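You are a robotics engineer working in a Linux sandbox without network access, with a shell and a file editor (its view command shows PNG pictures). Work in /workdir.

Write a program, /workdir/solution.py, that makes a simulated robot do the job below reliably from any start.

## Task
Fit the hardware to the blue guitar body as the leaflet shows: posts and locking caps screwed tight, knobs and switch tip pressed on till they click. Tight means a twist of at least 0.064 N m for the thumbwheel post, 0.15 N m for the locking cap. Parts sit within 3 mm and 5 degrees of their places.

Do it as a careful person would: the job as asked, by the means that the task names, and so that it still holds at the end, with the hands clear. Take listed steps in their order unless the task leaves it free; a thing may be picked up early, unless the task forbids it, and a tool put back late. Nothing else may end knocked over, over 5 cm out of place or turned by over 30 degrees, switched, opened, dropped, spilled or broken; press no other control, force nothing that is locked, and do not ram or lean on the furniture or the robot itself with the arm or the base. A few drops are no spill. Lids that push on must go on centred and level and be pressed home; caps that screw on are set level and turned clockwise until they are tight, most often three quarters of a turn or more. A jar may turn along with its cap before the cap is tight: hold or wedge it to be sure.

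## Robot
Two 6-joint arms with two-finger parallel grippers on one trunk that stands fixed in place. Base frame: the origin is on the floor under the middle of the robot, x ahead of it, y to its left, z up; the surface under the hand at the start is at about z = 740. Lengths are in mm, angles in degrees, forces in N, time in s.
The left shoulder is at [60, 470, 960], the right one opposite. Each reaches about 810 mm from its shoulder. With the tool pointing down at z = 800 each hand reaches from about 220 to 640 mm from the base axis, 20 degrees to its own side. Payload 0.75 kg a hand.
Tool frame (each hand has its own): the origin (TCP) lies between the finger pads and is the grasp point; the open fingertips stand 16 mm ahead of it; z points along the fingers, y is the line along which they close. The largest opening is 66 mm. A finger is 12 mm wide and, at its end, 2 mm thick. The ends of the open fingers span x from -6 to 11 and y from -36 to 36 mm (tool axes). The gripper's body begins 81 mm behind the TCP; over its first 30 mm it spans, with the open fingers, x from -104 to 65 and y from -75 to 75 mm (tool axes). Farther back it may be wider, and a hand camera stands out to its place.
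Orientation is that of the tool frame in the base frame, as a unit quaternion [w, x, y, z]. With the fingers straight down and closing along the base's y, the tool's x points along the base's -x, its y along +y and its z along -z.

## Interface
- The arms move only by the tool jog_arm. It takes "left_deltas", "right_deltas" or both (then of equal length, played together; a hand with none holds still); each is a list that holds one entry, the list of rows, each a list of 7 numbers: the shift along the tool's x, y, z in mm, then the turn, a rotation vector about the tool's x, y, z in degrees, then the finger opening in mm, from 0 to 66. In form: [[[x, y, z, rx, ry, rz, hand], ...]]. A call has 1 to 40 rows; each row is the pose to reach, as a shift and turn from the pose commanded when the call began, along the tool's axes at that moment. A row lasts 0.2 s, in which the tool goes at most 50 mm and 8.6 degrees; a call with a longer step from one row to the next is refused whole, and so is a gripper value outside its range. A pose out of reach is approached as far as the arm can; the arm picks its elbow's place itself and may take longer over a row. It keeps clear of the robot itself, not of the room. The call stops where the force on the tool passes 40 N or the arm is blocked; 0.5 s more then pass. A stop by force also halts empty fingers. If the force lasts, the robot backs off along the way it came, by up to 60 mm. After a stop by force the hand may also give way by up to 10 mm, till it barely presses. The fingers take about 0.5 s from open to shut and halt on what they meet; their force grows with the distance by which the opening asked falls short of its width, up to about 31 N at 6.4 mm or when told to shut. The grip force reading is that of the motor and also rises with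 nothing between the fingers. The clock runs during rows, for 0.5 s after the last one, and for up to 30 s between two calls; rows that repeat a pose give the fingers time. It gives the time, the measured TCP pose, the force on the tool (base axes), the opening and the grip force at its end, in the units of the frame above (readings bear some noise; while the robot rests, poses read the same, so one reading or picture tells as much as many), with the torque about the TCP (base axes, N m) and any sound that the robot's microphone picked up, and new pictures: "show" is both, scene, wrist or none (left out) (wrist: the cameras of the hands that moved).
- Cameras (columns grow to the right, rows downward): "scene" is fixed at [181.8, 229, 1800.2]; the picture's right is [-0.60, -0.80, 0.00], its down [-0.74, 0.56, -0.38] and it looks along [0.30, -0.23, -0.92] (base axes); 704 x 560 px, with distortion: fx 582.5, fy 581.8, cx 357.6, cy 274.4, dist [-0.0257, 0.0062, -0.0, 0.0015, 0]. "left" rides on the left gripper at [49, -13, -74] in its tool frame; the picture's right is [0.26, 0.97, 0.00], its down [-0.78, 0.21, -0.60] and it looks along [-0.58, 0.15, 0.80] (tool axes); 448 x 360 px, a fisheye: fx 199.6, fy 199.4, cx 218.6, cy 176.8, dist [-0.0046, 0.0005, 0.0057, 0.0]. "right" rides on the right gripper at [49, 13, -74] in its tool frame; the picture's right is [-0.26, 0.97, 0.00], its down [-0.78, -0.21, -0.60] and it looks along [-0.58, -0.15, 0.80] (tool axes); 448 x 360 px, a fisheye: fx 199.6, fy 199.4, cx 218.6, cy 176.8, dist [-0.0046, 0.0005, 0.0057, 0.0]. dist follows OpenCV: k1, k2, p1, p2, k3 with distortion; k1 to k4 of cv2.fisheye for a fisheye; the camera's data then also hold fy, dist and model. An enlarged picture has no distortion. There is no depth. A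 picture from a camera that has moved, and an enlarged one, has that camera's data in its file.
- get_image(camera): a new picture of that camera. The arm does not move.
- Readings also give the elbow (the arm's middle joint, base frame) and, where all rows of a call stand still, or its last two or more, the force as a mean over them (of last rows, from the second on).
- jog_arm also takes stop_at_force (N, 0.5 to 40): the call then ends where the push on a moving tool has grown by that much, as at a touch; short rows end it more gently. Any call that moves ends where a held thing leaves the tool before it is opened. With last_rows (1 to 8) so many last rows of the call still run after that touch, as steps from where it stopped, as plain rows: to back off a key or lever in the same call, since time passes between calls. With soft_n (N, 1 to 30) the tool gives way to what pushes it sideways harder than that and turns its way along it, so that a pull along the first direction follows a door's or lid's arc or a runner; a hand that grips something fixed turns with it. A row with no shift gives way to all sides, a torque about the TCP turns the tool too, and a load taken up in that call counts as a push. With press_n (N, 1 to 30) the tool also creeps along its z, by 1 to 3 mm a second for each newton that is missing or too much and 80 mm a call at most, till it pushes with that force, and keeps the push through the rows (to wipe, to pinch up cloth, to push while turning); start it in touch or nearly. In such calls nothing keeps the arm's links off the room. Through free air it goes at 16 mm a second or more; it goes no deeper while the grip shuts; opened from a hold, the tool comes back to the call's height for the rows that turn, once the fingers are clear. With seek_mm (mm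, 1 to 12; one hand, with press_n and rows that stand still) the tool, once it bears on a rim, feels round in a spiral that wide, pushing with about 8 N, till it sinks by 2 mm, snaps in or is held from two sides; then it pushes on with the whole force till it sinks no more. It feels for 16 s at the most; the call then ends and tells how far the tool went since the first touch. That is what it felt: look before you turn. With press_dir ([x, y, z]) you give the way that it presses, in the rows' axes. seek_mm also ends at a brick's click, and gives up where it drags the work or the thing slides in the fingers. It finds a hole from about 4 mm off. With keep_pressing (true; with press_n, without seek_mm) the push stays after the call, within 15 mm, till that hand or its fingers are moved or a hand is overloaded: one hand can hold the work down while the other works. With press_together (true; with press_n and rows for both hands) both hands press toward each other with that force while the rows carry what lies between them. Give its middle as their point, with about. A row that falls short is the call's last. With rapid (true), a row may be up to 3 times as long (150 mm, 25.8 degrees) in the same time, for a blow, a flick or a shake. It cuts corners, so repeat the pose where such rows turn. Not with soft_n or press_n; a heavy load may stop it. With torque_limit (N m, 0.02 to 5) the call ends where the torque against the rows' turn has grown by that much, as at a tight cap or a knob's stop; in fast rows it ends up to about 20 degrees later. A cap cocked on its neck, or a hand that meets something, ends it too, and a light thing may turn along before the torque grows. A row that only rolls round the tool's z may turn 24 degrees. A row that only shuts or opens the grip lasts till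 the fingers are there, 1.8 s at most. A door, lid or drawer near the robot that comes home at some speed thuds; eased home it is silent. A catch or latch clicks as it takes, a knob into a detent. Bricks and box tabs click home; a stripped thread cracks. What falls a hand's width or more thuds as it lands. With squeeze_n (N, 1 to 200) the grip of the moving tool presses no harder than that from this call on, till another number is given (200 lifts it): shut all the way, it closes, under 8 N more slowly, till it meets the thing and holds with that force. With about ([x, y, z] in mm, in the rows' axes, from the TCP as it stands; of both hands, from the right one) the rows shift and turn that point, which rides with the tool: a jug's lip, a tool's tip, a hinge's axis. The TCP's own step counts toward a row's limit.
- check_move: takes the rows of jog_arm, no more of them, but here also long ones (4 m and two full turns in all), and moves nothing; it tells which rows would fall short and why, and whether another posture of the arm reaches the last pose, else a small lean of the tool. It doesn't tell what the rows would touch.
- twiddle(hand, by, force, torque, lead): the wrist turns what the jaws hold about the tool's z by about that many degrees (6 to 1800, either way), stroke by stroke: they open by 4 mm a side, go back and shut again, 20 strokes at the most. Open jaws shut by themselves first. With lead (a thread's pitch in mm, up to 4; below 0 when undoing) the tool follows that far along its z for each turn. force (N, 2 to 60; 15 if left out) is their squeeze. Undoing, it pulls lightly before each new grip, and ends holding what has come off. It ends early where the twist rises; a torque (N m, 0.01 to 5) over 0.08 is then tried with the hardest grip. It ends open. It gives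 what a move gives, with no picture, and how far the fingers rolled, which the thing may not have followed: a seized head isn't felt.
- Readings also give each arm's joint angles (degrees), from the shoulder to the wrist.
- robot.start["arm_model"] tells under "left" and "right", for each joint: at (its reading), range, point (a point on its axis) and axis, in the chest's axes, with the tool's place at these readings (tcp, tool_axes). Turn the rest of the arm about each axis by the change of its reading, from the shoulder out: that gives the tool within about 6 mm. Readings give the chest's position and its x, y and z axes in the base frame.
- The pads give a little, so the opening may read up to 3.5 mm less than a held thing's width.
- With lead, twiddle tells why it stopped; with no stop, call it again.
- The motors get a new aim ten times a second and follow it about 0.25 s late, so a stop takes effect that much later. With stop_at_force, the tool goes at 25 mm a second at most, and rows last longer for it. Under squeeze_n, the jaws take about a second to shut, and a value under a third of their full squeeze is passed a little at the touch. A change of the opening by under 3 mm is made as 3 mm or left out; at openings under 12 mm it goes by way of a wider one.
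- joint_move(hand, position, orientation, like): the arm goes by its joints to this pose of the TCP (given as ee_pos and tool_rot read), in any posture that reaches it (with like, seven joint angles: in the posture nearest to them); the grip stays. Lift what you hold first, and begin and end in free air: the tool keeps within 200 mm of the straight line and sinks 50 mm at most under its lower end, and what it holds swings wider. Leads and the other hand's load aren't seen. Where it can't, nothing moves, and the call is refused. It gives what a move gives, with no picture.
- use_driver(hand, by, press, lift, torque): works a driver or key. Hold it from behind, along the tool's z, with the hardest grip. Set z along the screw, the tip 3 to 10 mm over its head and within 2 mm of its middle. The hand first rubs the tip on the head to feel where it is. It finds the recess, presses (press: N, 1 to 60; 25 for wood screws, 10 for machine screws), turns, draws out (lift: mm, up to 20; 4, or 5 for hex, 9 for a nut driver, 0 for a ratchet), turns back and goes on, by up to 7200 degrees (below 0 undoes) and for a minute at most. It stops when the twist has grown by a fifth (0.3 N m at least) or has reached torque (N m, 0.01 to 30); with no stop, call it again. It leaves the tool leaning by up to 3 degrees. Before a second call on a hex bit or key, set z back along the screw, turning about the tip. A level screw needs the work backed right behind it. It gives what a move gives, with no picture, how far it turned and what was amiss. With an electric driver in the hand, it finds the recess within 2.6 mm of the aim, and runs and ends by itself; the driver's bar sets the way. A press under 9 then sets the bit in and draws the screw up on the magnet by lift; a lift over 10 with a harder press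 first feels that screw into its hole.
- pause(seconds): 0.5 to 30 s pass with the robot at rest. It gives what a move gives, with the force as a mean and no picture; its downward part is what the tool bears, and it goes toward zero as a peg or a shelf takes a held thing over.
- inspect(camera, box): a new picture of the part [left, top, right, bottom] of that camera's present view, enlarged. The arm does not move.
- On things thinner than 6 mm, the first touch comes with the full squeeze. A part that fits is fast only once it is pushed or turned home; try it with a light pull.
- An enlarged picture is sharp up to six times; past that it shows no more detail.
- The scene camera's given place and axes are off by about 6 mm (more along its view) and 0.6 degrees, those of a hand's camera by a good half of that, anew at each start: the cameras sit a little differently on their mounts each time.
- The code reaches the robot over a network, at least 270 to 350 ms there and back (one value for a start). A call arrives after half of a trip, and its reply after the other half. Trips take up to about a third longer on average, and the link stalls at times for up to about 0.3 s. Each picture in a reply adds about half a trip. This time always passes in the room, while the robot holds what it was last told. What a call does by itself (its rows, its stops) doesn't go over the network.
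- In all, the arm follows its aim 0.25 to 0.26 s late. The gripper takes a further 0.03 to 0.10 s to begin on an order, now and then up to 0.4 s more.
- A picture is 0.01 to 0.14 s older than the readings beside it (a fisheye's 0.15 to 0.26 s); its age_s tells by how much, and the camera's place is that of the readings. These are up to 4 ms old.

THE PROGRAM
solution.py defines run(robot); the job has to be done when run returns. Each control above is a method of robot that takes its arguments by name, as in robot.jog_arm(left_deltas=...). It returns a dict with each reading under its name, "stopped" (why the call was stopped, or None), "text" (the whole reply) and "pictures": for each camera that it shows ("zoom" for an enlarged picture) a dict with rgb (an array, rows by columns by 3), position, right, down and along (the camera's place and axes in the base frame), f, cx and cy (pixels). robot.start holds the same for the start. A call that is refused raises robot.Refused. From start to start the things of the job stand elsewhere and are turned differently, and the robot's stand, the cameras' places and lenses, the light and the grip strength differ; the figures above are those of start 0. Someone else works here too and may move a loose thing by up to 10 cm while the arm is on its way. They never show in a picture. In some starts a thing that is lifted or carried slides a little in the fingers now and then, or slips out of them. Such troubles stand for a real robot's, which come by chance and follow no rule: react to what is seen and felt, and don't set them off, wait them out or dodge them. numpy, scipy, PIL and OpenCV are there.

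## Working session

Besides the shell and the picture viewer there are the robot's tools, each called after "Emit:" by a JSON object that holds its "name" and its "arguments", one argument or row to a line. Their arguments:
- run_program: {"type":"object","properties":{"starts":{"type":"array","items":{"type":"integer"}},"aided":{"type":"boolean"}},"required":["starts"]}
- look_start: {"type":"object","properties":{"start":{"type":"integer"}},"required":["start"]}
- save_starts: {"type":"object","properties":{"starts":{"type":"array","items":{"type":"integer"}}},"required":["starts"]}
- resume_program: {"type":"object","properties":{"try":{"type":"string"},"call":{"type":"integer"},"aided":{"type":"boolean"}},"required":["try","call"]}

Start 0 reads:
time: 0.0
left_ee_pos: [345.5, 66.9, 973.8]
left_tool_rot: [-0.005, 0.003, 1.0, 0.008]
left_ft_force: [0.0, -0.3, 0.2]
left_ft_torque: [-0.01, 0.02, -0.02]
left_grip_width: 66.0
left_finger_force: 0.0
left_joint angles: [54.7, 29.2, 0.0, 64.5, 0.1, 87.4, 54.3]
left_elbow: [175.0, 308.1, 1193.0]
right_ee_pos: [313.7, -162.8, 1102.7]
right_tool_rot: [-0.004, -0.002, 1.0, -0.006]
right_ft_force: [0.2, -0.3, -0.1]
right_ft_torque: [-0.01, 0.03, 0.0]
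right_grip_width: 66.0
right_finger_force: 0.1
right_joint angles: [50.5, 9.2, 0.0, 70.1, 0.0, 101.6, 50.2]
right_elbow: [128.2, -388.2, 1246.9]
chest position: [0.0, -0.1, 960.1]
chest axes: [[1.0, 0.0, 0.0], [0.0, 1.0, 0.0], [0.0, 0.0, 1.0]]
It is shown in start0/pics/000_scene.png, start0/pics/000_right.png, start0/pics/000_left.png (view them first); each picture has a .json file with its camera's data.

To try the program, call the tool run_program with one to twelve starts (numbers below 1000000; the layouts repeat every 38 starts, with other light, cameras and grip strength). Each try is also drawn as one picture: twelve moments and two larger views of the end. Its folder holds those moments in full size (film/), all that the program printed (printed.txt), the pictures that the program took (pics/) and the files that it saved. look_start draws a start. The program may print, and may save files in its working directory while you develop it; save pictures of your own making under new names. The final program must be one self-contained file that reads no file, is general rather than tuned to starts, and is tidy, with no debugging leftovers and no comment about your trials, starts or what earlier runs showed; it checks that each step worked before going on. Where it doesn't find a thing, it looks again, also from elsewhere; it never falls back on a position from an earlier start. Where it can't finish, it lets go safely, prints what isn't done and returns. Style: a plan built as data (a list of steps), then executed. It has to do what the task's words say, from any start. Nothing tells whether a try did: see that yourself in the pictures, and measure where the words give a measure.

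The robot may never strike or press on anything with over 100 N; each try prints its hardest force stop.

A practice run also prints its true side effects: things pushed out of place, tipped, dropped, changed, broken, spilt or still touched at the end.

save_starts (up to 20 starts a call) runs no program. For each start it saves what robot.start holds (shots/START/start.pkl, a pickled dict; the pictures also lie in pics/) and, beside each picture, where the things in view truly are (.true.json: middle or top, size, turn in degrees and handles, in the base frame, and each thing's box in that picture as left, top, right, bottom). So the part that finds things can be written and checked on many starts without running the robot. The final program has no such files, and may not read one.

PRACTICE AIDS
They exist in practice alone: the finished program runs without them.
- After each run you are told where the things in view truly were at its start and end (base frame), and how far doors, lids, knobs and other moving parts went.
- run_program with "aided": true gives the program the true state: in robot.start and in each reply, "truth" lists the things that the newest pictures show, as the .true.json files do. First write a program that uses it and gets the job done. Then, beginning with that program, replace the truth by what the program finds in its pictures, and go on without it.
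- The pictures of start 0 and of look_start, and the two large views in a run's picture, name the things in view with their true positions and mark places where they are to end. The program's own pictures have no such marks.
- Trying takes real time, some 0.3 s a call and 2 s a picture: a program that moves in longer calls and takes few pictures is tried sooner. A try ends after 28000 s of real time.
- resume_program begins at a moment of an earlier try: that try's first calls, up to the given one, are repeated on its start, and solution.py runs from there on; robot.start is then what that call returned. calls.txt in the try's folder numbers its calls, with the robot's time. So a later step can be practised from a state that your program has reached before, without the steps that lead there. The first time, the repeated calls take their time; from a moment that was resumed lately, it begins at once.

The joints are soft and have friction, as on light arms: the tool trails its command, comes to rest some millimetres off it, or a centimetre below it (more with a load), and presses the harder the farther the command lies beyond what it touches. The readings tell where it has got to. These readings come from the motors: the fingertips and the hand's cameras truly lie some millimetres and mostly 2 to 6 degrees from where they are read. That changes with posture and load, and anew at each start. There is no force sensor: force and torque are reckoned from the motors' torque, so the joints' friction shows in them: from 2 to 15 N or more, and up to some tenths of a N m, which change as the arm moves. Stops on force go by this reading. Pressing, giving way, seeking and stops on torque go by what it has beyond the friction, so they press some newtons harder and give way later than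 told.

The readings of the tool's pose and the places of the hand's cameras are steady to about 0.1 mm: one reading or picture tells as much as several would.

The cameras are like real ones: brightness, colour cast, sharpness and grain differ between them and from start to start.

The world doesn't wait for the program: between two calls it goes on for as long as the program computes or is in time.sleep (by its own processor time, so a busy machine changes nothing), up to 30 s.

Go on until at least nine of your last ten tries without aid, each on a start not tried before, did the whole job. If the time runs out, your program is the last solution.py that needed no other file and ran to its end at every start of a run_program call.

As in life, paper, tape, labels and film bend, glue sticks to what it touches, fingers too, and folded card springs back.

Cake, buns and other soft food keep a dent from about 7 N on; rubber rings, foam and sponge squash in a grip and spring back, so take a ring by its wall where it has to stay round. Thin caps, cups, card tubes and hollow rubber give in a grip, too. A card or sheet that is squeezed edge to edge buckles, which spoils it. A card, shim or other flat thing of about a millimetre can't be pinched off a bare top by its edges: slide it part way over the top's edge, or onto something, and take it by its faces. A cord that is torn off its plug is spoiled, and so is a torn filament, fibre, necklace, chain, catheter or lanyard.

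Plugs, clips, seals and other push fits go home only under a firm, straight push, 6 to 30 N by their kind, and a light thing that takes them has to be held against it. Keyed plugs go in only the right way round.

```bash
cd /workdir; ls -laR . | head -60; nproc; free -g; python3 -c "import numpy, scipy, cv2, PIL; print(numpy.__version__, scipy.__version__, cv2.__version__, PIL.__version__)"; python3 --version; pip list 2>/dev/null
```

```text
.:
total 16
drwxr-xr-x  4 agent agent 4096 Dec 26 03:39 .
drwxr-xr-x 22 root  root  4096 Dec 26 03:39 ..
drwxr-xr-x  2 agent agent 4096 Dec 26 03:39 pics
drwxr-xr-x  3 agent agent 4096 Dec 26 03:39 start0

./pics:
total 8
drwxr-xr-x 2 agent agent 4096 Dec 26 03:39 .
drwxr-xr-x 4 agent agent 4096 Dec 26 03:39 ..

./start0:
total 12
drwxr-xr-x 3 agent agent 4096 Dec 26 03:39 .
drwxr-xr-x 4 agent agent 4096 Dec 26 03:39 ..
drwxr-xr-x 2 agent agent 4096 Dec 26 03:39 pics

./start0/pics:
total 1092
drwxr-xr-x 2 agent agent   4096 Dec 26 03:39 .
drwxr-xr-x 3 agent agent   4096 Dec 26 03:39 ..
-rw-r--r-- 1 agent agent    266 Jan  1  1970 000_left.json
-rw-r--r-- 1 agent agent 232270 Jan  1  1970 000_left.png
-rw-r--r-- 1 agent agent    272 Jan  1  1970 000_right.json
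-rw-r--r-- 1 agent agent 243790 Jan  1  1970 000_right.png
-rw-r--r-- 1 agent agent    271 Jan  1  1970 000_scene.json
-rw-r--r-- 1 agent agent 616793 Jan  1  1970 000_scene.png
2
               total        used        free      shared  buff/cache   available
Mem:               3           0           3           0           0           3
Swap:              0           0           0
2.3.5 1.16.1 4.12.0 12.3.0
Python 3.13.15
```

View /workdir/start0/pics/000_scene.png

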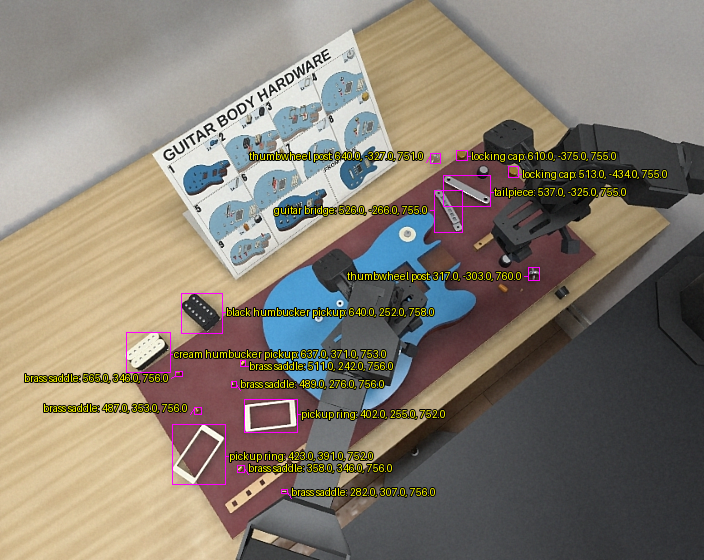

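View /workdir/start0/pics/000_right.png

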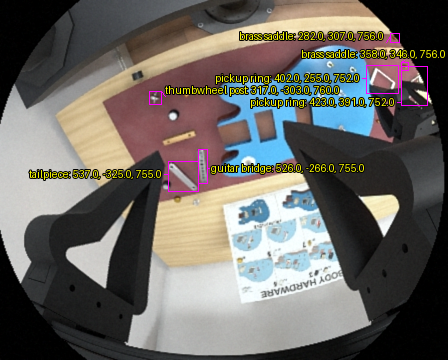

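View /workdir/start0/pics/000_left.png

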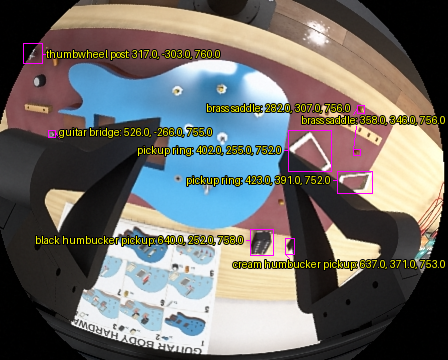

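Emit:
{"name": "save_starts", "arguments": {
  "starts": [0,1,2,3,4,5,6,7,8,9,10,11,12,13,14,15,16,17,18,19]
}}

```text
shots/0: start.pkl, pics/000_scene.true.json, pics/000_right.true.json, pics/000_left.true.json
shots/1: start.pkl, pics/000_scene.true.json, pics/000_right.true.json, pics/000_left.true.json
shots/2: start.pkl, pics/000_scene.true.json, pics/000_right.true.json, pics/000_left.true.json
shots/3: start.pkl, pics/000_scene.true.json, pics/000_right.true.json, pics/000_left.true.json
shots/4: start.pkl, pics/000_scene.true.json, pics/000_right.true.json, pics/000_left.true.json
shots/5: start.pkl, pics/000_scene.true.json, pics/000_right.true.json, pics/000_left.true.json
shots/6: start.pkl, pics/000_scene.true.json, pics/000_right.true.json, pics/000_left.true.json
shots/7: start.pkl, pics/000_scene.true.json, pics/000_right.true.json, pics/000_left.true.json
shots/8: start.pkl, pics/000_scene.true.json, pics/000_right.true.json, pics/000_left.true.json
shots/9: start.pkl, pics/000_scene.true.json, pics/000_right.true.json, pics/000_left.true.json
shots/10: start.pkl, pics/000_scene.true.json, pics/000_right.true.json, pics/000_left.true.json
shots/11: start.pkl, pics/000_scene.true.json, pics/000_right.true.json, pics/000_left.true.json
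shots/12: start.pkl, pics/000_scene.true.json, pics/000_right.true.json, pics/000_left.true.json
shots/13: start.pkl, pics/000_scene.true.json, pics/000_right.true.json, pics/000_left.true.json
shots/14: start.pkl, pics/000_scene.true.json, pics/000_right.true.json, pics/000_left.true.json
shots/15: start.pkl, pics/000_scene.true.json, pics/000_right.true.json, pics/000_left.true.json
shots/16: start.pkl, pics/000_scene.true.json, pics/000_right.true.json, pics/000_left.true.json
shots/17: start.pkl, pics/000_scene.true.json, pics/000_right.true.json, pics/000_left.true.json
shots/18: start.pkl, pics/000_scene.true.json, pics/000_right.true.json, pics/000_left.true.json
shots/19: start.pkl, pics/000_scene.true.json, pics/000_right.true.json, pics/000_left.true.json
```

```bash
cd /workdir; cat start0/pics/*.json; ls shots/0 shots/0/pics; cat shots/0/pics/*scene*.true.json
```

```text
{"position": [297.6, 53.3, 1047.8], "right": [-0.2517, 0.9677, 0.0175], "down": [0.7832, 0.193, 0.591], "along": [0.5685, 0.1625, -0.8064], "f": 199.6, "cx": 218.6, "cy": 176.8, "fy": 199.4, "dist": [-0.0046, 0.0005, 0.0057, 0.0], "model": "fisheye", "age_s": 0.208}{"position": [264.9, -149.6, 1176.8], "right": [0.2518, 0.9677, -0.0134], "down": [0.7819, -0.1953, 0.5921], "along": [0.5704, -0.1596, -0.8058], "f": 199.6, "cx": 218.6, "cy": 176.8, "fy": 199.4, "dist": [-0.0046, 0.0005, 0.0057, 0.0], "model": "fisheye", "age_s": 0.206}{"position": [181.8, 229.0, 1800.2], "right": [-0.6041, -0.7969, 0.0], "down": [-0.7369, 0.5586, -0.3807], "along": [0.3034, -0.23, -0.9247], "f": 582.5, "cx": 357.6, "cy": 274.4, "fy": 581.8, "dist": [-0.0257, 0.0062, -0.0, 0.0015, 0], "model": "radial", "age_s": 0.097}shots/0:
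pics
start.pkl

shots/0/pics:
000_left.json
000_left.png
000_left.true.json
000_right.json
000_right.png
000_right.true.json
000_scene.json
000_scene.png
000_scene.true.json
{"time_s": 0.0, "things": [{"name": "black humbucker pickup", "centre": [640.0, 252.0, 758.0], "size": [38.0, 70.0, 27.0], "yaw": -79.0, "tilt": 8, "foot_top_z": [740.0, 777.0], "box": [181, 293, 222, 333]}, {"name": "pickup ring", "centre": [423.0, 391.0, 752.0], "size": [47.0, 90.0, 7.0], "yaw": 22.0, "tilt": 0, "foot_top_z": [749.0, 756.0], "box": [172, 424, 225, 484]}, {"name": "cream humbucker pickup", "centre": [637.0, 371.0, 753.0], "size": [38.0, 70.0, 27.0], "yaw": 5.0, "tilt": 0, "foot_top_z": [740.0, 767.0], "box": [126, 332, 170, 372]}, {"name": "pickup ring", "centre": [402.0, 255.0, 752.0], "size": [47.0, 90.0, 7.0], "yaw": 150.0, "tilt": 0, "foot_top_z": [749.0, 756.0], "box": [244, 399, 297, 432]}, {"name": "guitar bridge", "centre": [526.0, -266.0, 755.0], "size": [16.0, 102.0, 12.0], "yaw": 77.0, "tilt": 0, "foot_top_z": [749.0, 761.0], "box": [434, 190, 462, 232]}, {"name": "brass saddle", "centre": [282.0, 307.0, 756.0], "size": [6.0, 8.0, 14.0], "yaw": 144.0, "tilt": 0, "foot_top_z": [749.0, 763.0], "box": [281, 489, 287, 493]}, {"name": "brass saddle", "centre": [358.0, 346.0, 756.0], "size": [6.0, 8.0, 14.0], "yaw": 12.0, "tilt": 0, "foot_top_z": [749.0, 763.0], "box": [237, 465, 244, 472]}, {"name": "brass saddle", "centre": [487.0, 353.0, 756.0], "size": [6.0, 8.0, 14.0], "yaw": -94.0, "tilt": 0, "foot_top_z": [749.0, 763.0], "box": [194, 407, 201, 414]}, {"name": "brass saddle", "centre": [511.0, 242.0, 756.0], "size": [6.0, 8.0, 14.0], "yaw": -165.0, "tilt": 0, "foot_top_z": [749.0, 763.0], "box": [240, 360, 245, 366]}, {"name": "brass saddle", "centre": [565.0, 346.0, 756.0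], "size": [6.0, 8.0, 14.0], "yaw": -38.0, "tilt": 0, "foot_top_z": [749.0, 763.0], "box": [175, 371, 182, 376]}, {"name": "brass saddle", "centre": [489.0, 276.0, 756.0], "size": [6.0, 8.0, 14.0], "yaw": 59.0, "tilt": 0, "foot_top_z": [749.0, 763.0], "box": [231, 381, 236, 387]}, {"name": "tailpiece", "centre": [537.0, -325.0, 755.0], "size": [18.0, 106.0, 13.0], "yaw": -70.0, "tilt": 0, "foot_top_z": [749.0, 762.0], "box": [443, 175, 490, 206]}, {"name": "thumbwheel post", "centre": [640.0, -327.0, 751.0], "size": [22.0, 22.0, 27.0], "yaw": -69.0, "tilt": 90, "foot_top_z": [740.0, 762.0], "box": [430, 153, 440, 163]}, {"name": "locking cap", "centre": [610.0, -375.0, 755.0], "size": [20.0, 20.0, 12.0], "yaw": 99.0, "tilt": 0, "foot_top_z": [749.0, 761.0], "box": [456, 150, 467, 160]}, {"name": "thumbwheel post", "centre": [317.0, -303.0, 760.0], "size": [22.0, 22.0, 27.0], "yaw": 66.0, "tilt": 90, "foot_top_z": [749.0, 771.0], "box": [528, 267, 539, 280]}, {"name": "locking cap", "centre": [513.0, -434.0, 755.0], "size": [20.0, 20.0, 12.0], "yaw": 47.0, "tilt": 0, "foot_top_z": [749.0, 761.0], "box": [508, 166, 518, 177]}]}
```

```bash
cd /workdir; python3 -c "
import pickle,json
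s=pickle.load(open('shots/0/start.pkl','rb'))
for k,v in s.items():
    if k=='pictures':
        for c,p in v.items(): print(c,{a:(b.shape if a=='rgb' else b) for a,b in p.items()})
    else: print(k,':',v)
import collections
for i in range(20):
    t={}
    for c in ['scene','left','right']:
        for th in json.load(open(f'shots/{i}/pics/000_{c}.true.json'))['things']:
            t[(th['name'],tuple(th['centre']))]=th
    print(i,collections.Counter(k[0] for k in t))
"
```

```text
stopped : None
text : time: 0.0
left_ee_pos: [345.5, 66.9, 973.8]
left_tool_rot: [-0.005, 0.003, 1.0, 0.008]
left_ft_force: [0.0, -0.3, 0.2]
left_ft_torque: [-0.01, 0.02, -0.02]
left_grip_width: 66.0
left_finger_force: 0.0
left_joint angles: [54.7, 29.2, 0.0, 64.5, 0.1, 87.4, 54.3]
left_elbow: [175.0, 308.1, 1193.0]
right_ee_pos: [313.7, -162.8, 1102.7]
right_tool_rot: [-0.004, -0.002, 1.0, -0.006]
right_ft_force: [0.2, -0.3, -0.1]
right_ft_torque: [-0.01, 0.03, 0.0]
right_grip_width: 66.0
right_finger_force: 0.1
right_joint angles: [50.5, 9.2, 0.0, 70.1, 0.0, 101.6, 50.2]
right_elbow: [128.2, -388.2, 1246.9]
chest position: [0.0, -0.1, 960.1]
chest axes: [[1.0, 0.0, 0.0], [0.0, 1.0, 0.0], [0.0, 0.0, 1.0]]
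time : 0.0
left_ee_pos : [345.5, 66.9, 973.8]
left_tool_rot : [-0.005, 0.003, 1.0, 0.008]
left_ft_force : [0.0, -0.3, 0.2]
left_ft_torque : [-0.01, 0.02, -0.02]
left_grip_width : 66.0
left_finger_force : 0.0
left_joint angles : [54.7, 29.2, 0.0, 64.5, 0.1, 87.4, 54.3]
left_elbow : [175.0, 308.1, 1193.0]
right_ee_pos : [313.7, -162.8, 1102.7]
right_tool_rot : [-0.004, -0.002, 1.0, -0.006]
right_ft_force : [0.2, -0.3, -0.1]
right_ft_torque : [-0.01, 0.03, 0.0]
right_grip_width : 66.0
right_finger_force : 0.1
right_joint angles : [50.5, 9.2, 0.0, 70.1, 0.0, 101.6, 50.2]
right_elbow : [128.2, -388.2, 1246.9]
chest position : [0.0, -0.1, 960.1]
chest axes : [[1.0, 0.0, 0.0], [0.0, 1.0, 0.0], [0.0, 0.0, 1.0]]
scene {'position': array([ 181.8,  229. , 1800.2]), 'right': array([-0.6041, -0.7969,  0.    ]), 'down': array([-0.7369,  0.5586, -0.3807]), 'along': array([ 0.3034, -0.23  , -0.9247]), 'f': 582.5, 'cx': 357.6, 'cy': 274.4, 'fy': 581.8, 'dist': array([-0.0257,  0.0062, -0.    ,  0.0015,  0.    ]), 'model': 'radial', 'age_s': 0.097, 'rgb': (560, 704, 3)}
right {'position': array([ 264.9, -149.6, 1176.8]), 'right': array([ 0.2518,  0.9677, -0.0134]), 'down': array([ 0.7819, -0.1953,  0.5921]), 'along': array([ 0.5704, -0.1596, -0.8058]), 'f': 199.6, 'cx': 218.6, 'cy': 176.8, 'fy': 199.4, 'dist': array([-0.0046,  0.0005,  0.0057,  0.    ]), 'model': 'fisheye', 'age_s': 0.206, 'rgb': (360, 448, 3)}
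left {'position': array([ 297.6,   53.3, 1047.8]), 'right': array([-0.2517,  0.9677,  0.0175]), 'down': array([0.7832, 0.193 , 0.591 ]), 'along': array([ 0.5685,  0.1625, -0.8064]), 'f': 199.6, 'cx': 218.6, 'cy': 176.8, 'fy': 199.4, 'dist': array([-0.0046,  0.0005,  0.0057,  0.    ]), 'model': 'fisheye', 'age_s': 0.208, 'rgb': (360, 448, 3)}
arm_model : {'left': {'at': [54.67, 29.19, 0.0, 64.5, 0.06, 87.42, 54.31], 'range': [[-175.0, 175.0], [-104.0, 70.0], [0.0, 0.0], [2.0, 178.0], [-175.0, 175.0], [-105.0, 126.0], [-175.0, 175.0]], 'point': [[60.0, 470.0, -48.0], [60.0, 470.0, 0.0], [60.0, 470.0, 0.0], [174.7, 308.2, 232.9], [290.1, 145.4, 220.0], [347.8, 64.0, 213.5], [346.5, 65.6, 108.8]], 'axis': [[0.0, 0.0, -1.0], [0.8159, 0.5783, 0.0], [0.0, 0.0, 0.0], [0.8159, 0.5783, 0.0], [-0.5771, 0.8142, 0.0644], [0.8158, 0.5783, -0.001], [0.012, -0.0153, 0.9998]], 'slides': [False, False, False, False, False, False, False], 'tcp': [345.5, 67.0, 13.8], 'tool_axes': [[-0.9999, 0.0055, 0.0113], [0.0056, 0.9999, 0.0152], [-0.0112, 0.0153, -0.9998]]}, 'right': {'at': [50.47, 9.17, 0.0, 70.09, 0.01, 101.6, 50.25], 'range': [[-175.0, 175.0], [-104.0, 70.0], [0.0, 0.0], [2.0, 178.0], [-175.0, 175.0], [-105.0, 126.0], [-175.0, 175.0]], 'point': [[60.0, -470.0, -48.1], [60.0, -470.0, 0.0], [60.0, -470.0, 0.0], [127.9, -387.8, 286.7], [252.9, -236.2, 323.9], [315.4, -160.4, 342.6], [314.4, -161.6, 237.8]], 'axis': [[0.0, 0.0, 1.0], [-0.7713, 0.6364, 0.0], [0.0, 0.0, 0.0], [-0.7713, 0.6364, 0.0], [0.6253, 0.7578, 0.1863], [-0.7714, 0.6364, 0.0002], [-0.0097, -0.0115, -0.9999]], 'slides': [False, False, False, False, False, False, False], 'tcp': [313.6, -162.7, 142.8], 'tool_axes': [[-1.0, -0.0031, 0.0089], [-0.0032, 0.9999, -0.0115], [-0.0089, -0.0115, -0.9999]]}}
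0 Counter({'brass saddle': 6, 'pickup ring': 2, 'thumbwheel post': 2, 'locking cap': 2, 'black humbucker pickup': 1, 'cream humbucker pickup': 1, 'guitar bridge': 1, 'tailpiece': 1})
1 Counter({'brass saddle': 6, 'pickup ring': 2, 'thumbwheel post': 2, 'locking cap': 2, 'black humbucker pickup': 1, 'cream humbucker pickup': 1, 'guitar bridge': 1, 'tailpiece': 1})
2 Counter({'brass saddle': 6, 'pickup ring': 2, 'thumbwheel post': 2, 'locking cap': 2, 'black humbucker pickup': 1, 'cream humbucker pickup': 1, 'guitar bridge': 1, 'tailpiece': 1})
3 Counter({'brass saddle': 6, 'pickup ring': 2, 'thumbwheel post': 2, 'locking cap': 2, 'black humbucker pickup': 1, 'cream humbucker pickup': 1, 'guitar bridge': 1, 'tailpiece': 1})
4 Counter({'brass saddle': 6, 'pickup ring': 2, 'thumbwheel post': 2, 'locking cap': 2, 'black humbucker pickup': 1, 'cream humbucker pickup': 1, 'guitar bridge': 1, 'tailpiece': 1})
5 Counter({'brass saddle': 6, 'pickup ring': 2, 'thumbwheel post': 2, 'locking cap': 2, 'black humbucker pickup': 1, 'cream humbucker pickup': 1, 'guitar bridge': 1, 'tailpiece': 1})
6 Counter({'brass saddle': 6, 'pickup ring': 2, 'thumbwheel post': 2, 'locking cap': 2, 'black humbucker pickup': 1, 'cream humbucker pickup': 1, 'guitar bridge': 1, 'tailpiece': 1})
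7 Counter({'brass saddle': 6, 'pickup ring': 2, 'thumbwheel post': 2, 'locking cap': 2, 'black humbucker pickup': 1, 'cream humbucker pickup': 1, 'guitar bridge': 1, 'tailpiece': 1})
8 Counter({'brass saddle': 6, 'pickup ring': 2, 'thumbwheel post': 2, 'locking cap': 2, 'black humbucker pickup': 1, 'cream humbucker pickup': 1, 'guitar bridge': 1, 'tailpiece': 1})
9 Counter({'brass saddle': 6, 'pickup ring': 2, 'thumbwheel post': 2, 'locking cap': 2, 'black humbucker pickup': 1, 'cream humbucker pickup': 1, 'guitar bridge': 1, 'tailpiece': 1})
10 Counter({'brass saddle': 6, 'pickup ring': 2, 'thumbwheel post': 2, 'locking cap': 2, 'black humbucker pickup': 1, 'cream humbucker pickup': 1, 'guitar bridge': 1, 'tailpiece': 1})
11 Counter({'brass saddle': 6, 'pickup ring': 2, 'thumbwheel post': 2, 'locking cap': 2, 'black humbucker pickup': 1, 'cream humbucker pickup': 1, 'guitar bridge': 1, 'tailpiece': 1})
12 Counter({'brass saddle': 6, 'pickup ring': 2, 'thumbwheel post': 2, 'locking cap': 2, 'black humbucker pickup': 1, 'cream humbucker pickup': 1, 'guitar bridge': 1, 'tailpiece': 1})
13 Counter({'brass saddle': 6, 'pickup ring': 2, 'thumbwheel post': 2, 'locking cap': 2, 'black humbucker pickup': 1, 'cream humbucker pickup': 1, 'guitar bridge': 1, 'tailpiece': 1})
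14 Counter({'brass saddle': 6, 'pickup ring': 2, 'thumbwheel post': 2, 'locking cap': 2, 'black humbucker pickup': 1, 'cream humbucker pickup': 1, 'guitar bridge': 1, 'tailpiece': 1})
15 Counter({'brass saddle': 6, 'pickup ring': 2, 'thumbwheel post': 2, 'locking cap': 2, 'black humbucker pickup': 1, 'cream humbucker pickup': 1, 'guitar bridge': 1, 'tailpiece': 1})
16 Counter({'brass saddle': 6, 'pickup ring': 2, 'thumbwheel post': 2, 'locking cap': 2, 'black humbucker pickup': 1, 'cream humbucker pickup': 1, 'guitar bridge': 1, 'tailpiece': 1})
17 Counter({'brass saddle': 6, 'pickup ring': 2, 'thumbwheel post': 2, 'locking cap': 2, 'black humbucker pickup': 1, 'cream humbucker pickup': 1, 'guitar bridge': 1, 'tailpiece': 1})
18 Counter({'brass saddle': 6, 'pickup ring': 2, 'thumbwheel post': 2, 'locking cap': 2, 'black humbucker pickup': 1, 'cream humbucker pickup': 1, 'guitar bridge': 1, 'tailpiece': 1})
19 Counter({'brass saddle': 6, 'pickup ring': 2, 'thumbwheel post': 2, 'locking cap': 2, 'black humbucker pickup': 1, 'cream humbucker pickup': 1, 'guitar bridge': 1, 'tailpiece': 1})
```

View /workdir/shots/0/pics/000_scene.png

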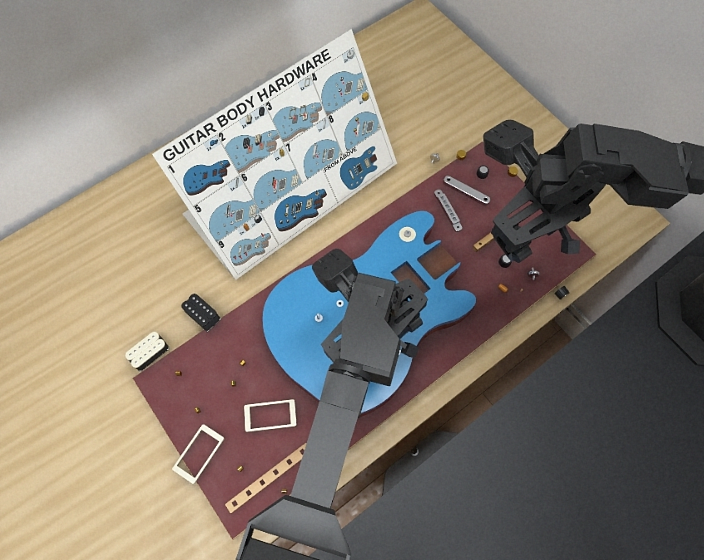

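```bash
cd /workdir; cat > solution.py <<'EOF'
import numpy as np, json
from PIL import Image
def run(robot):
    print([a for a in dir(robot) if not a.startswith('_')])
    print(json.dumps(robot.start.get('truth'),default=str))
    def z(name,box,cam='scene'):
        r=robot.inspect(camera=cam,box=box)
        p=r['pictures']['zoom']
        print(name,{a:(b.shape if a=='rgb' else b) for a,b in p.items()})
        print(r['text'])
        Image.fromarray(p['rgb']).save(name+'.png')
    z('leaf_all',[150,20,410,280])
    z('leaf_a',[155,120,272,213])
    z('leaf_b',[215,85,332,178])
    z('leaf_c',[280,45,397,138])
    z('leaf_d',[185,180,302,273])
    z('leaf_e',[245,140,362,233])
    z('leaf_f',[300,105,417,198])
    z('t_a',[420,130,537,223])
    z('t_b',[460,220,577,313])
    z('t_c',[370,200,487,293])
    z('t_d',[160,340,277,433])
    z('t_e',[200,440,317,533])
EOF
```

```text
(no output)
```

Emit:
{"name": "run_program", "arguments": {
  "starts": [0],
  "aided": true
}}

```text
start 0: the program ran to its end; ended at 8 s after 12 calls; force stops 0; side effects: none; picture: runs/002_start0/film.png
truly, at the start (base frame, mm): black humbucker pickup middle [640.0, 252.0, 758.0], turned -79.0 degrees; pickup ring middle [423.0, 391.0, 752.0], turned 22.0 degrees; cream humbucker pickup middle [637.0, 371.0, 753.0], turned 5.0 degrees; pickup ring middle [402.0, 255.0, 752.0], turned 150.0 degrees; guitar bridge middle [526.0, -266.0, 755.0], turned 77.0 degrees; brass saddle middle [282.0, 307.0, 756.0], turned 144.0 degrees; brass saddle middle [358.0, 346.0, 756.0], turned 12.0 degrees; brass saddle middle [487.0, 353.0, 756.0], turned -94.0 degrees; brass saddle middle [511.0, 242.0, 756.0], turned -165.0 degrees; brass saddle middle [565.0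, 346.0, 756.0], turned -38.0 degrees; brass saddle middle [489.0, 276.0, 756.0], turned 59.0 degrees; tailpiece middle [537.0, -325.0, 755.0], turned -70.0 degrees; thumbwheel post middle [640.0, -327.0, 751.0], turned -69.0 degrees; locking cap middle [610.0, -375.0, 755.0], turned 99.0 degrees; thumbwheel post middle [317.0, -303.0, 760.0], turned 66.0 degrees; locking cap middle [513.0, -434.0, 755.0], turned 47.0 degrees
truly, at the end (base frame, mm): black humbucker pickup middle [640.0, 252.0, 758.0], turned -79.0 degrees; pickup ring middle [423.0, 391.0, 752.0], turned 22.0 degrees; cream humbucker pickup middle [637.0, 371.0, 753.0], turned 5.0 degrees; pickup ring middle [402.0, 255.0, 752.0], turned 150.0 degrees; guitar bridge middle [526.0, -266.0, 755.0], turned 77.0 degrees; brass saddle middle [282.0, 307.0, 756.0], turned 144.0 degrees; brass saddle middle [358.0, 346.0, 756.0], turned 12.0 degrees; brass saddle middle [487.0, 353.0, 756.0], turned -94.0 degrees; brass saddle middle [511.0, 242.0, 756.0], turned -165.0 degrees; brass saddle middle [565.0, 346.0, 756.0], turned -38.0 degrees; brass saddle middle [489.0, 276.0, 756.0], turned 59.0 degrees; tailpiece middle [537.0, -325.0, 755.0], turned -70.0 degrees; thumbwheel post middle [640.0, -327.0, 751.0], turned -69.0 degrees; locking cap middle [610.0, -375.0, 755.0], turned 99.0 degrees; thumbwheel post middle [317.0, -303.0, 760.0], turned 66.0 degrees; locking cap middle [513.0, -434.0, 755.0], turned 47.0 degrees
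 an f, cx and cy of its own
leaf_d {'position': array([ 181.8,  229. , 1800.2]), 'right': array([-0.6041, -0.7969,  0.    ]), 'down': array([-0.7369,  0.5586, -0.3807]), 'along': array([ 0.3034, -0.23  , -0.9247]), 'f': 3483.0, 'cx': 1036.5, 'cy': 569.4, 'age_s': 0.076, 'rgb': (563, 704, 3)}
5.98 times; it has an f, cx and cy of its own
leaf_e {'position': array([ 181.8,  229. , 1800.2]), 'right': array([-0.6041, -0.7969,  0.    ]), 'down': array([-0.7369,  0.5586, -0.3807]), 'along': array([ 0.3034, -0.23  , -0.9247]), 'f': 3493.0, 'cx': 677.4, 'cy': 810.2, 'age_s': 0.103, 'rgb': (563, 704, 3)}
6.00 times; it has an f, cx and cy of its own
leaf_f {'position': array([ 181.8,  229. , 1800.2]), 'right': array([-0.6041, -0.7969,  0.    ]), 'down': array([-0.7369,  0.5586, -0.3807]), 'along': array([ 0.3034, -0.23  , -0.9247]), 'f': 3495.4, 'cx': 347.2, 'cy': 1021.5, 'age_s': 0.042, 'rgb': (563, 704, 3)}
6.00 times; it has an f, cx and cy of its own
t_a {'position': array([ 181.8,  229. , 1800.2]), 'right': array([-0.6041, -0.7969,  0.    ]), 'down': array([-0.7369,  0.5586, -0.3807]), 'along': array([ 0.3034, -0.23  , -0.9247]), 'f': 3493.0, 'cx': -374.1, 'cy': 870.5, 'age_s': 0.079, 'rgb': (563, 704, 3)}
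6.00 times; it has an f, cx and cy of its own
t_b {'position': array([ 181.8,  229. , 1800.2]), 'right': array([-0.6041, -0.7969,  0.    ]), 'down': array([-0.7369,  0.5586, -0.3807]), 'along': array([ 0.3034, -0.23  , -0.9247]), 'f': 3490.5, 'cx': -613.7, 'cy': 328.9, 'age_s': 0.045, 'rgb': (563, 704, 3)}
5.99 times; it has an f, cx and cy of its own
t_c {'position': array([ 181.8,  229. , 1800.2]), 'right': array([-0.6041, -0.7969,  0.    ]), 'down': array([-0.7369,  0.5586, -0.3807]), 'along': array([ 0.3034, -0.23  , -0.9247]), 'f': 3503.0, 'cx': -74.8, 'cy': 449.7, 'age_s': 0.061, 'rgb': (563, 704, 3)}
6.01 times; it has an f, cx and cy of its own
t_d {'position': array([ 181.8,  229. , 1800.2]), 'right': array([-0.6041, -0.7969,  0.    ]), 'down': array([-0.7369,  0.5586, -0.3807]), 'along': array([ 0.3034, -0.23  , -0.9247]), 'f': 3468.3, 'cx': 1184.5, 'cy': -389.7, 'age_s': 0.068, 'rgb': (563, 704, 3)}
5.95 times; it has an f, cx and cy of its own
t_e {'position': array([ 181.8,  229. , 1800.2]), 'right': array([-0.6041, -0.7969,  0.    ]), 'down': array([-0.7369,  0.5586, -0.3807]), 'along': array([ 0.3034, -0.23  , -0.9247]), 'f': 3466.5, 'cx': 946.4, 'cy': -989.1, 'age_s': 0.064, 'rgb': (563, 704, 3)}
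5.95 times; it has an f, cx and cy of its own
```

```bash
cd /workdir; ls -R runs/002_start0 | head -60; head -c 5000 runs/002_start0/printed.txt; cat runs/002_start0/calls.txt
```

```text
runs/002_start0:
calls.txt
film
film.png
leaf_a.png
leaf_all.png
leaf_b.png
leaf_c.png
leaf_d.png
leaf_e.png
leaf_f.png
pics
printed.txt
solution.py
t_a.png
t_b.png
t_c.png
t_d.png
t_e.png

runs/002_start0/film:
00_0s.png
01_0s.png
02_0s.png
03_5s.png
04_5s.png
05_5s.png
06_5s.png
07_5s.png
08_5s.png
09_8s.png
10_8s.png
11_8s.png

runs/002_start0/pics:
000_left.json
000_left.png
000_right.json
000_right.png
000_scene.json
000_scene.png
001_zoom.json
001_zoom.png
002_zoom.json
002_zoom.png
003_zoom.json
003_zoom.png
004_zoom.json
004_zoom.png
005_zoom.json
005_zoom.png
006_zoom.json
006_zoom.png
007_zoom.json
007_zoom.png
008_zoom.json
008_zoom.png
010_zoom.json
010_zoom.png
011_zoom.json
['Refused', 'start']
[{"name": "black humbucker pickup", "centre": [640.0, 252.0, 758.0], "size": [38.0, 70.0, 27.0], "yaw": -79.0, "tilt": 8, "foot_top_z": [740.0, 777.0]}, {"name": "pickup ring", "centre": [423.0, 391.0, 752.0], "size": [47.0, 90.0, 7.0], "yaw": 22.0, "tilt": 0, "foot_top_z": [749.0, 756.0]}, {"name": "cream humbucker pickup", "centre": [637.0, 371.0, 753.0], "size": [38.0, 70.0, 27.0], "yaw": 5.0, "tilt": 0, "foot_top_z": [740.0, 767.0]}, {"name": "pickup ring", "centre": [402.0, 255.0, 752.0], "size": [47.0, 90.0, 7.0], "yaw": 150.0, "tilt": 0, "foot_top_z": [749.0, 756.0]}, {"name": "guitar bridge", "centre": [526.0, -266.0, 755.0], "size": [16.0, 102.0, 12.0], "yaw": 77.0, "tilt": 0, "foot_top_z": [749.0, 761.0]}, {"name": "brass saddle", "centre": [282.0, 307.0, 756.0], "size": [6.0, 8.0, 14.0], "yaw": 144.0, "tilt": 0, "foot_top_z": [749.0, 763.0]}, {"name": "brass saddle", "centre":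 [358.0, 346.0, 756.0], "size": [6.0, 8.0, 14.0], "yaw": 12.0, "tilt": 0, "foot_top_z": [749.0, 763.0]}, {"name": "brass saddle", "centre": [487.0, 353.0, 756.0], "size": [6.0, 8.0, 14.0], "yaw": -94.0, "tilt": 0, "foot_top_z": [749.0, 763.0]}, {"name": "brass saddle", "centre": [511.0, 242.0, 756.0], "size": [6.0, 8.0, 14.0], "yaw": -165.0, "tilt": 0, "foot_top_z": [749.0, 763.0]}, {"name": "brass saddle", "centre": [565.0, 346.0, 756.0], "size": [6.0, 8.0, 14.0], "yaw": -38.0, "tilt": 0, "foot_top_z": [749.0, 763.0]}, {"name": "brass saddle", "centre": [489.0, 276.0, 756.0], "size": [6.0, 8.0, 14.0], "yaw": 59.0, "tilt": 0, "foot_top_z": [749.0, 763.0]}, {"name": "tailpiece", "centre": [537.0, -325.0, 755.0], "size": [18.0, 106.0, 13.0], "yaw": -70.0, "tilt": 0, "foot_top_z": [749.0, 762.0]}, {"name": "thumbwheel post", "centre": [640.0, -327.0, 751.0], "size": [22.0, 22.0, 27.0], "yaw": -69.0, "tilt": 90, "foot_top_z": [740.0, 762.0]}, {"name": "locking cap", "centre": [610.0, -375.0, 755.0], "size": [20.0, 20.0, 12.0], "yaw": 99.0, "tilt": 0, "foot_top_z": [749.0, 761.0]}, {"name": "thumbwheel post", "centre": [317.0, -303.0, 760.0], "size": [22.0, 22.0, 27.0], "yaw": 66.0, "tilt": 90, "foot_top_z": [749.0, 771.0]}, {"name": "locking cap", "centre": [513.0, -434.0, 755.0], "size": [20.0, 20.0, 12.0], "yaw": 47.0, "tilt": 0, "foot_top_z": [749.0, 761.0]}]
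leaf_all {'position': array([ 181.8,  229. , 1800.2]), 'right': array([-0.6041, -0.7969,  0.    ]), 'down': array([-0.7369,  0.5586, -0.3807]), 'along': array([ 0.3034, -0.23  , -0.9247]), 'f': 1249.0, 'cx': 520.5, 'cy': 550.9, 'age_s': 0.097, 'rgb': (563, 704, 3)}
2.14 times; it has an f, cx and cy of its own
leaf_a {'position': array([ 181.8,  229. , 1800.2]), 'right': array([-0.6041, -0.7969,  0.    ]), 'down': array([-0.7369,  0.5586, -0.3807]), 'along': array([ 0.3034, -0.23  , -0.9247]), 'f': 3468.3, 'cx': 1214.3, 'cy': 927.7, 'age_s': 0.054, 'rgb': (563, 704, 3)}
5.95 times; it has an f, cx and cy of its own
leaf_b {'position': array([ 181.8,  229. , 1800.2]), 'right': array([-0.6041, -0.7969,  0.    ]), 'down': array([-0.7369,  0.5586, -0.3807]), 'along': array([ 0.3034, -0.23  , -0.9247]), 'f': 3483.0, 'cx': 857.5, 'cy': 1140.1, 'age_s': 0.087, 'rgb': (563, 704, 3)}
5.98 times; it has an f, cx and cy of its own
leaf_c {'position': array([ 181.8,  229. , 1800.2]), 'right': array([-0.6041, -0.7969,  0.    ]), 'down': array([-0.7369,  0.5586, -0.3807]), 'along': array([ 0.3034, -0.23  , -0.9247]), 'f': 3488.0, 'cx': 467.7, 'cy': 1381.9, 'age_s': 0.043, 'rgb': (563, 704, 3)}
5.99 times; it has an f, cx and cy of its own
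leaf_d {'position': array([ 181.8,  229. , 1800.2]), 'right': array([-0.6041, -0.7969,  0.    ]), 'down': array([-0.7369,  0.5586, -0.3807]), 'along': array([ 0.3034, -0.23  , -0.9247]), 'f': 3483.0, 'cx': 1036.5, 'cy': 569.4, 'age_s': 0.076, 'rgb': (563, 704, 3)}
5.98 times; it has an f, cx and cy of its own
leaf_e {'position': array([ 181.8,  229. , 1800.2]), 'right': array([-0.6041, -0.7969,  0.    ]), 'down': array([-0.7369,  0.5586, -0.3807]), 'along': array([ 0.3034, -0.23  , -0.9247]), 'f': 3493.0, 'cx': 677.4, 'cy': 810.2, 'age_s': 0.103, 'rgb': (563, 704, 3)}
6.00 times; it has an f, cx and cy of its own
leaf_f {'position': array([ 181.8,  229. , 1800.2]), 'right': array([-0.6041, -0.7969,  0.    ]), 'down': array([-0.7369,  0.5586, -0.3807]), 'along': array([ 0.3034, -0.23  , -0.9247]), 'f': 3495.4, 'cx': 347.2, 'cy': 1021.5, 'age_s': 0.042, 'rgb': (563, 704, 3)}
6.00 times; it has an f, cx and cy of its own
t_a {'position': array([ 181.8,  229. , 1800.2]), 'right': array([-0.6041, -0.7969,  0.    ]), 'down': array([-0.7369,  0.5586, -0.3807]), 'along': array([ 0.3034, -0.23  , -0.9247]), 'f': 3493.0, 'cx': -374.1, 'cy': 870.5, 'age_s': 0.079, 'rgb': (563, 704, 3)}
6.00 times; it has an f, cx and cy of its own
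t_b {'position': array([ 181.8,  229. , 1800.2]), 'right': array([-0.6041, -0.7969,  0.    ]), 'down': array([-0.7369,  0.5586, -0.3807]), 'along': array([ 0.3034, -0.23  , -0.9247]), 'f': 3490.5, 'cx': -613.7, 'c1 0.2 s inspect
2 0.9 s inspect
3 1.6 s inspect
4 2.3 s inspect
5 3.0 s inspect
6 3.7 s inspect
7 4.5 s inspect
8 5.2 s inspect
9 6.0 s inspect
10 6.7 s inspect
11 7.4 s inspect
12 8.2 s inspect
```

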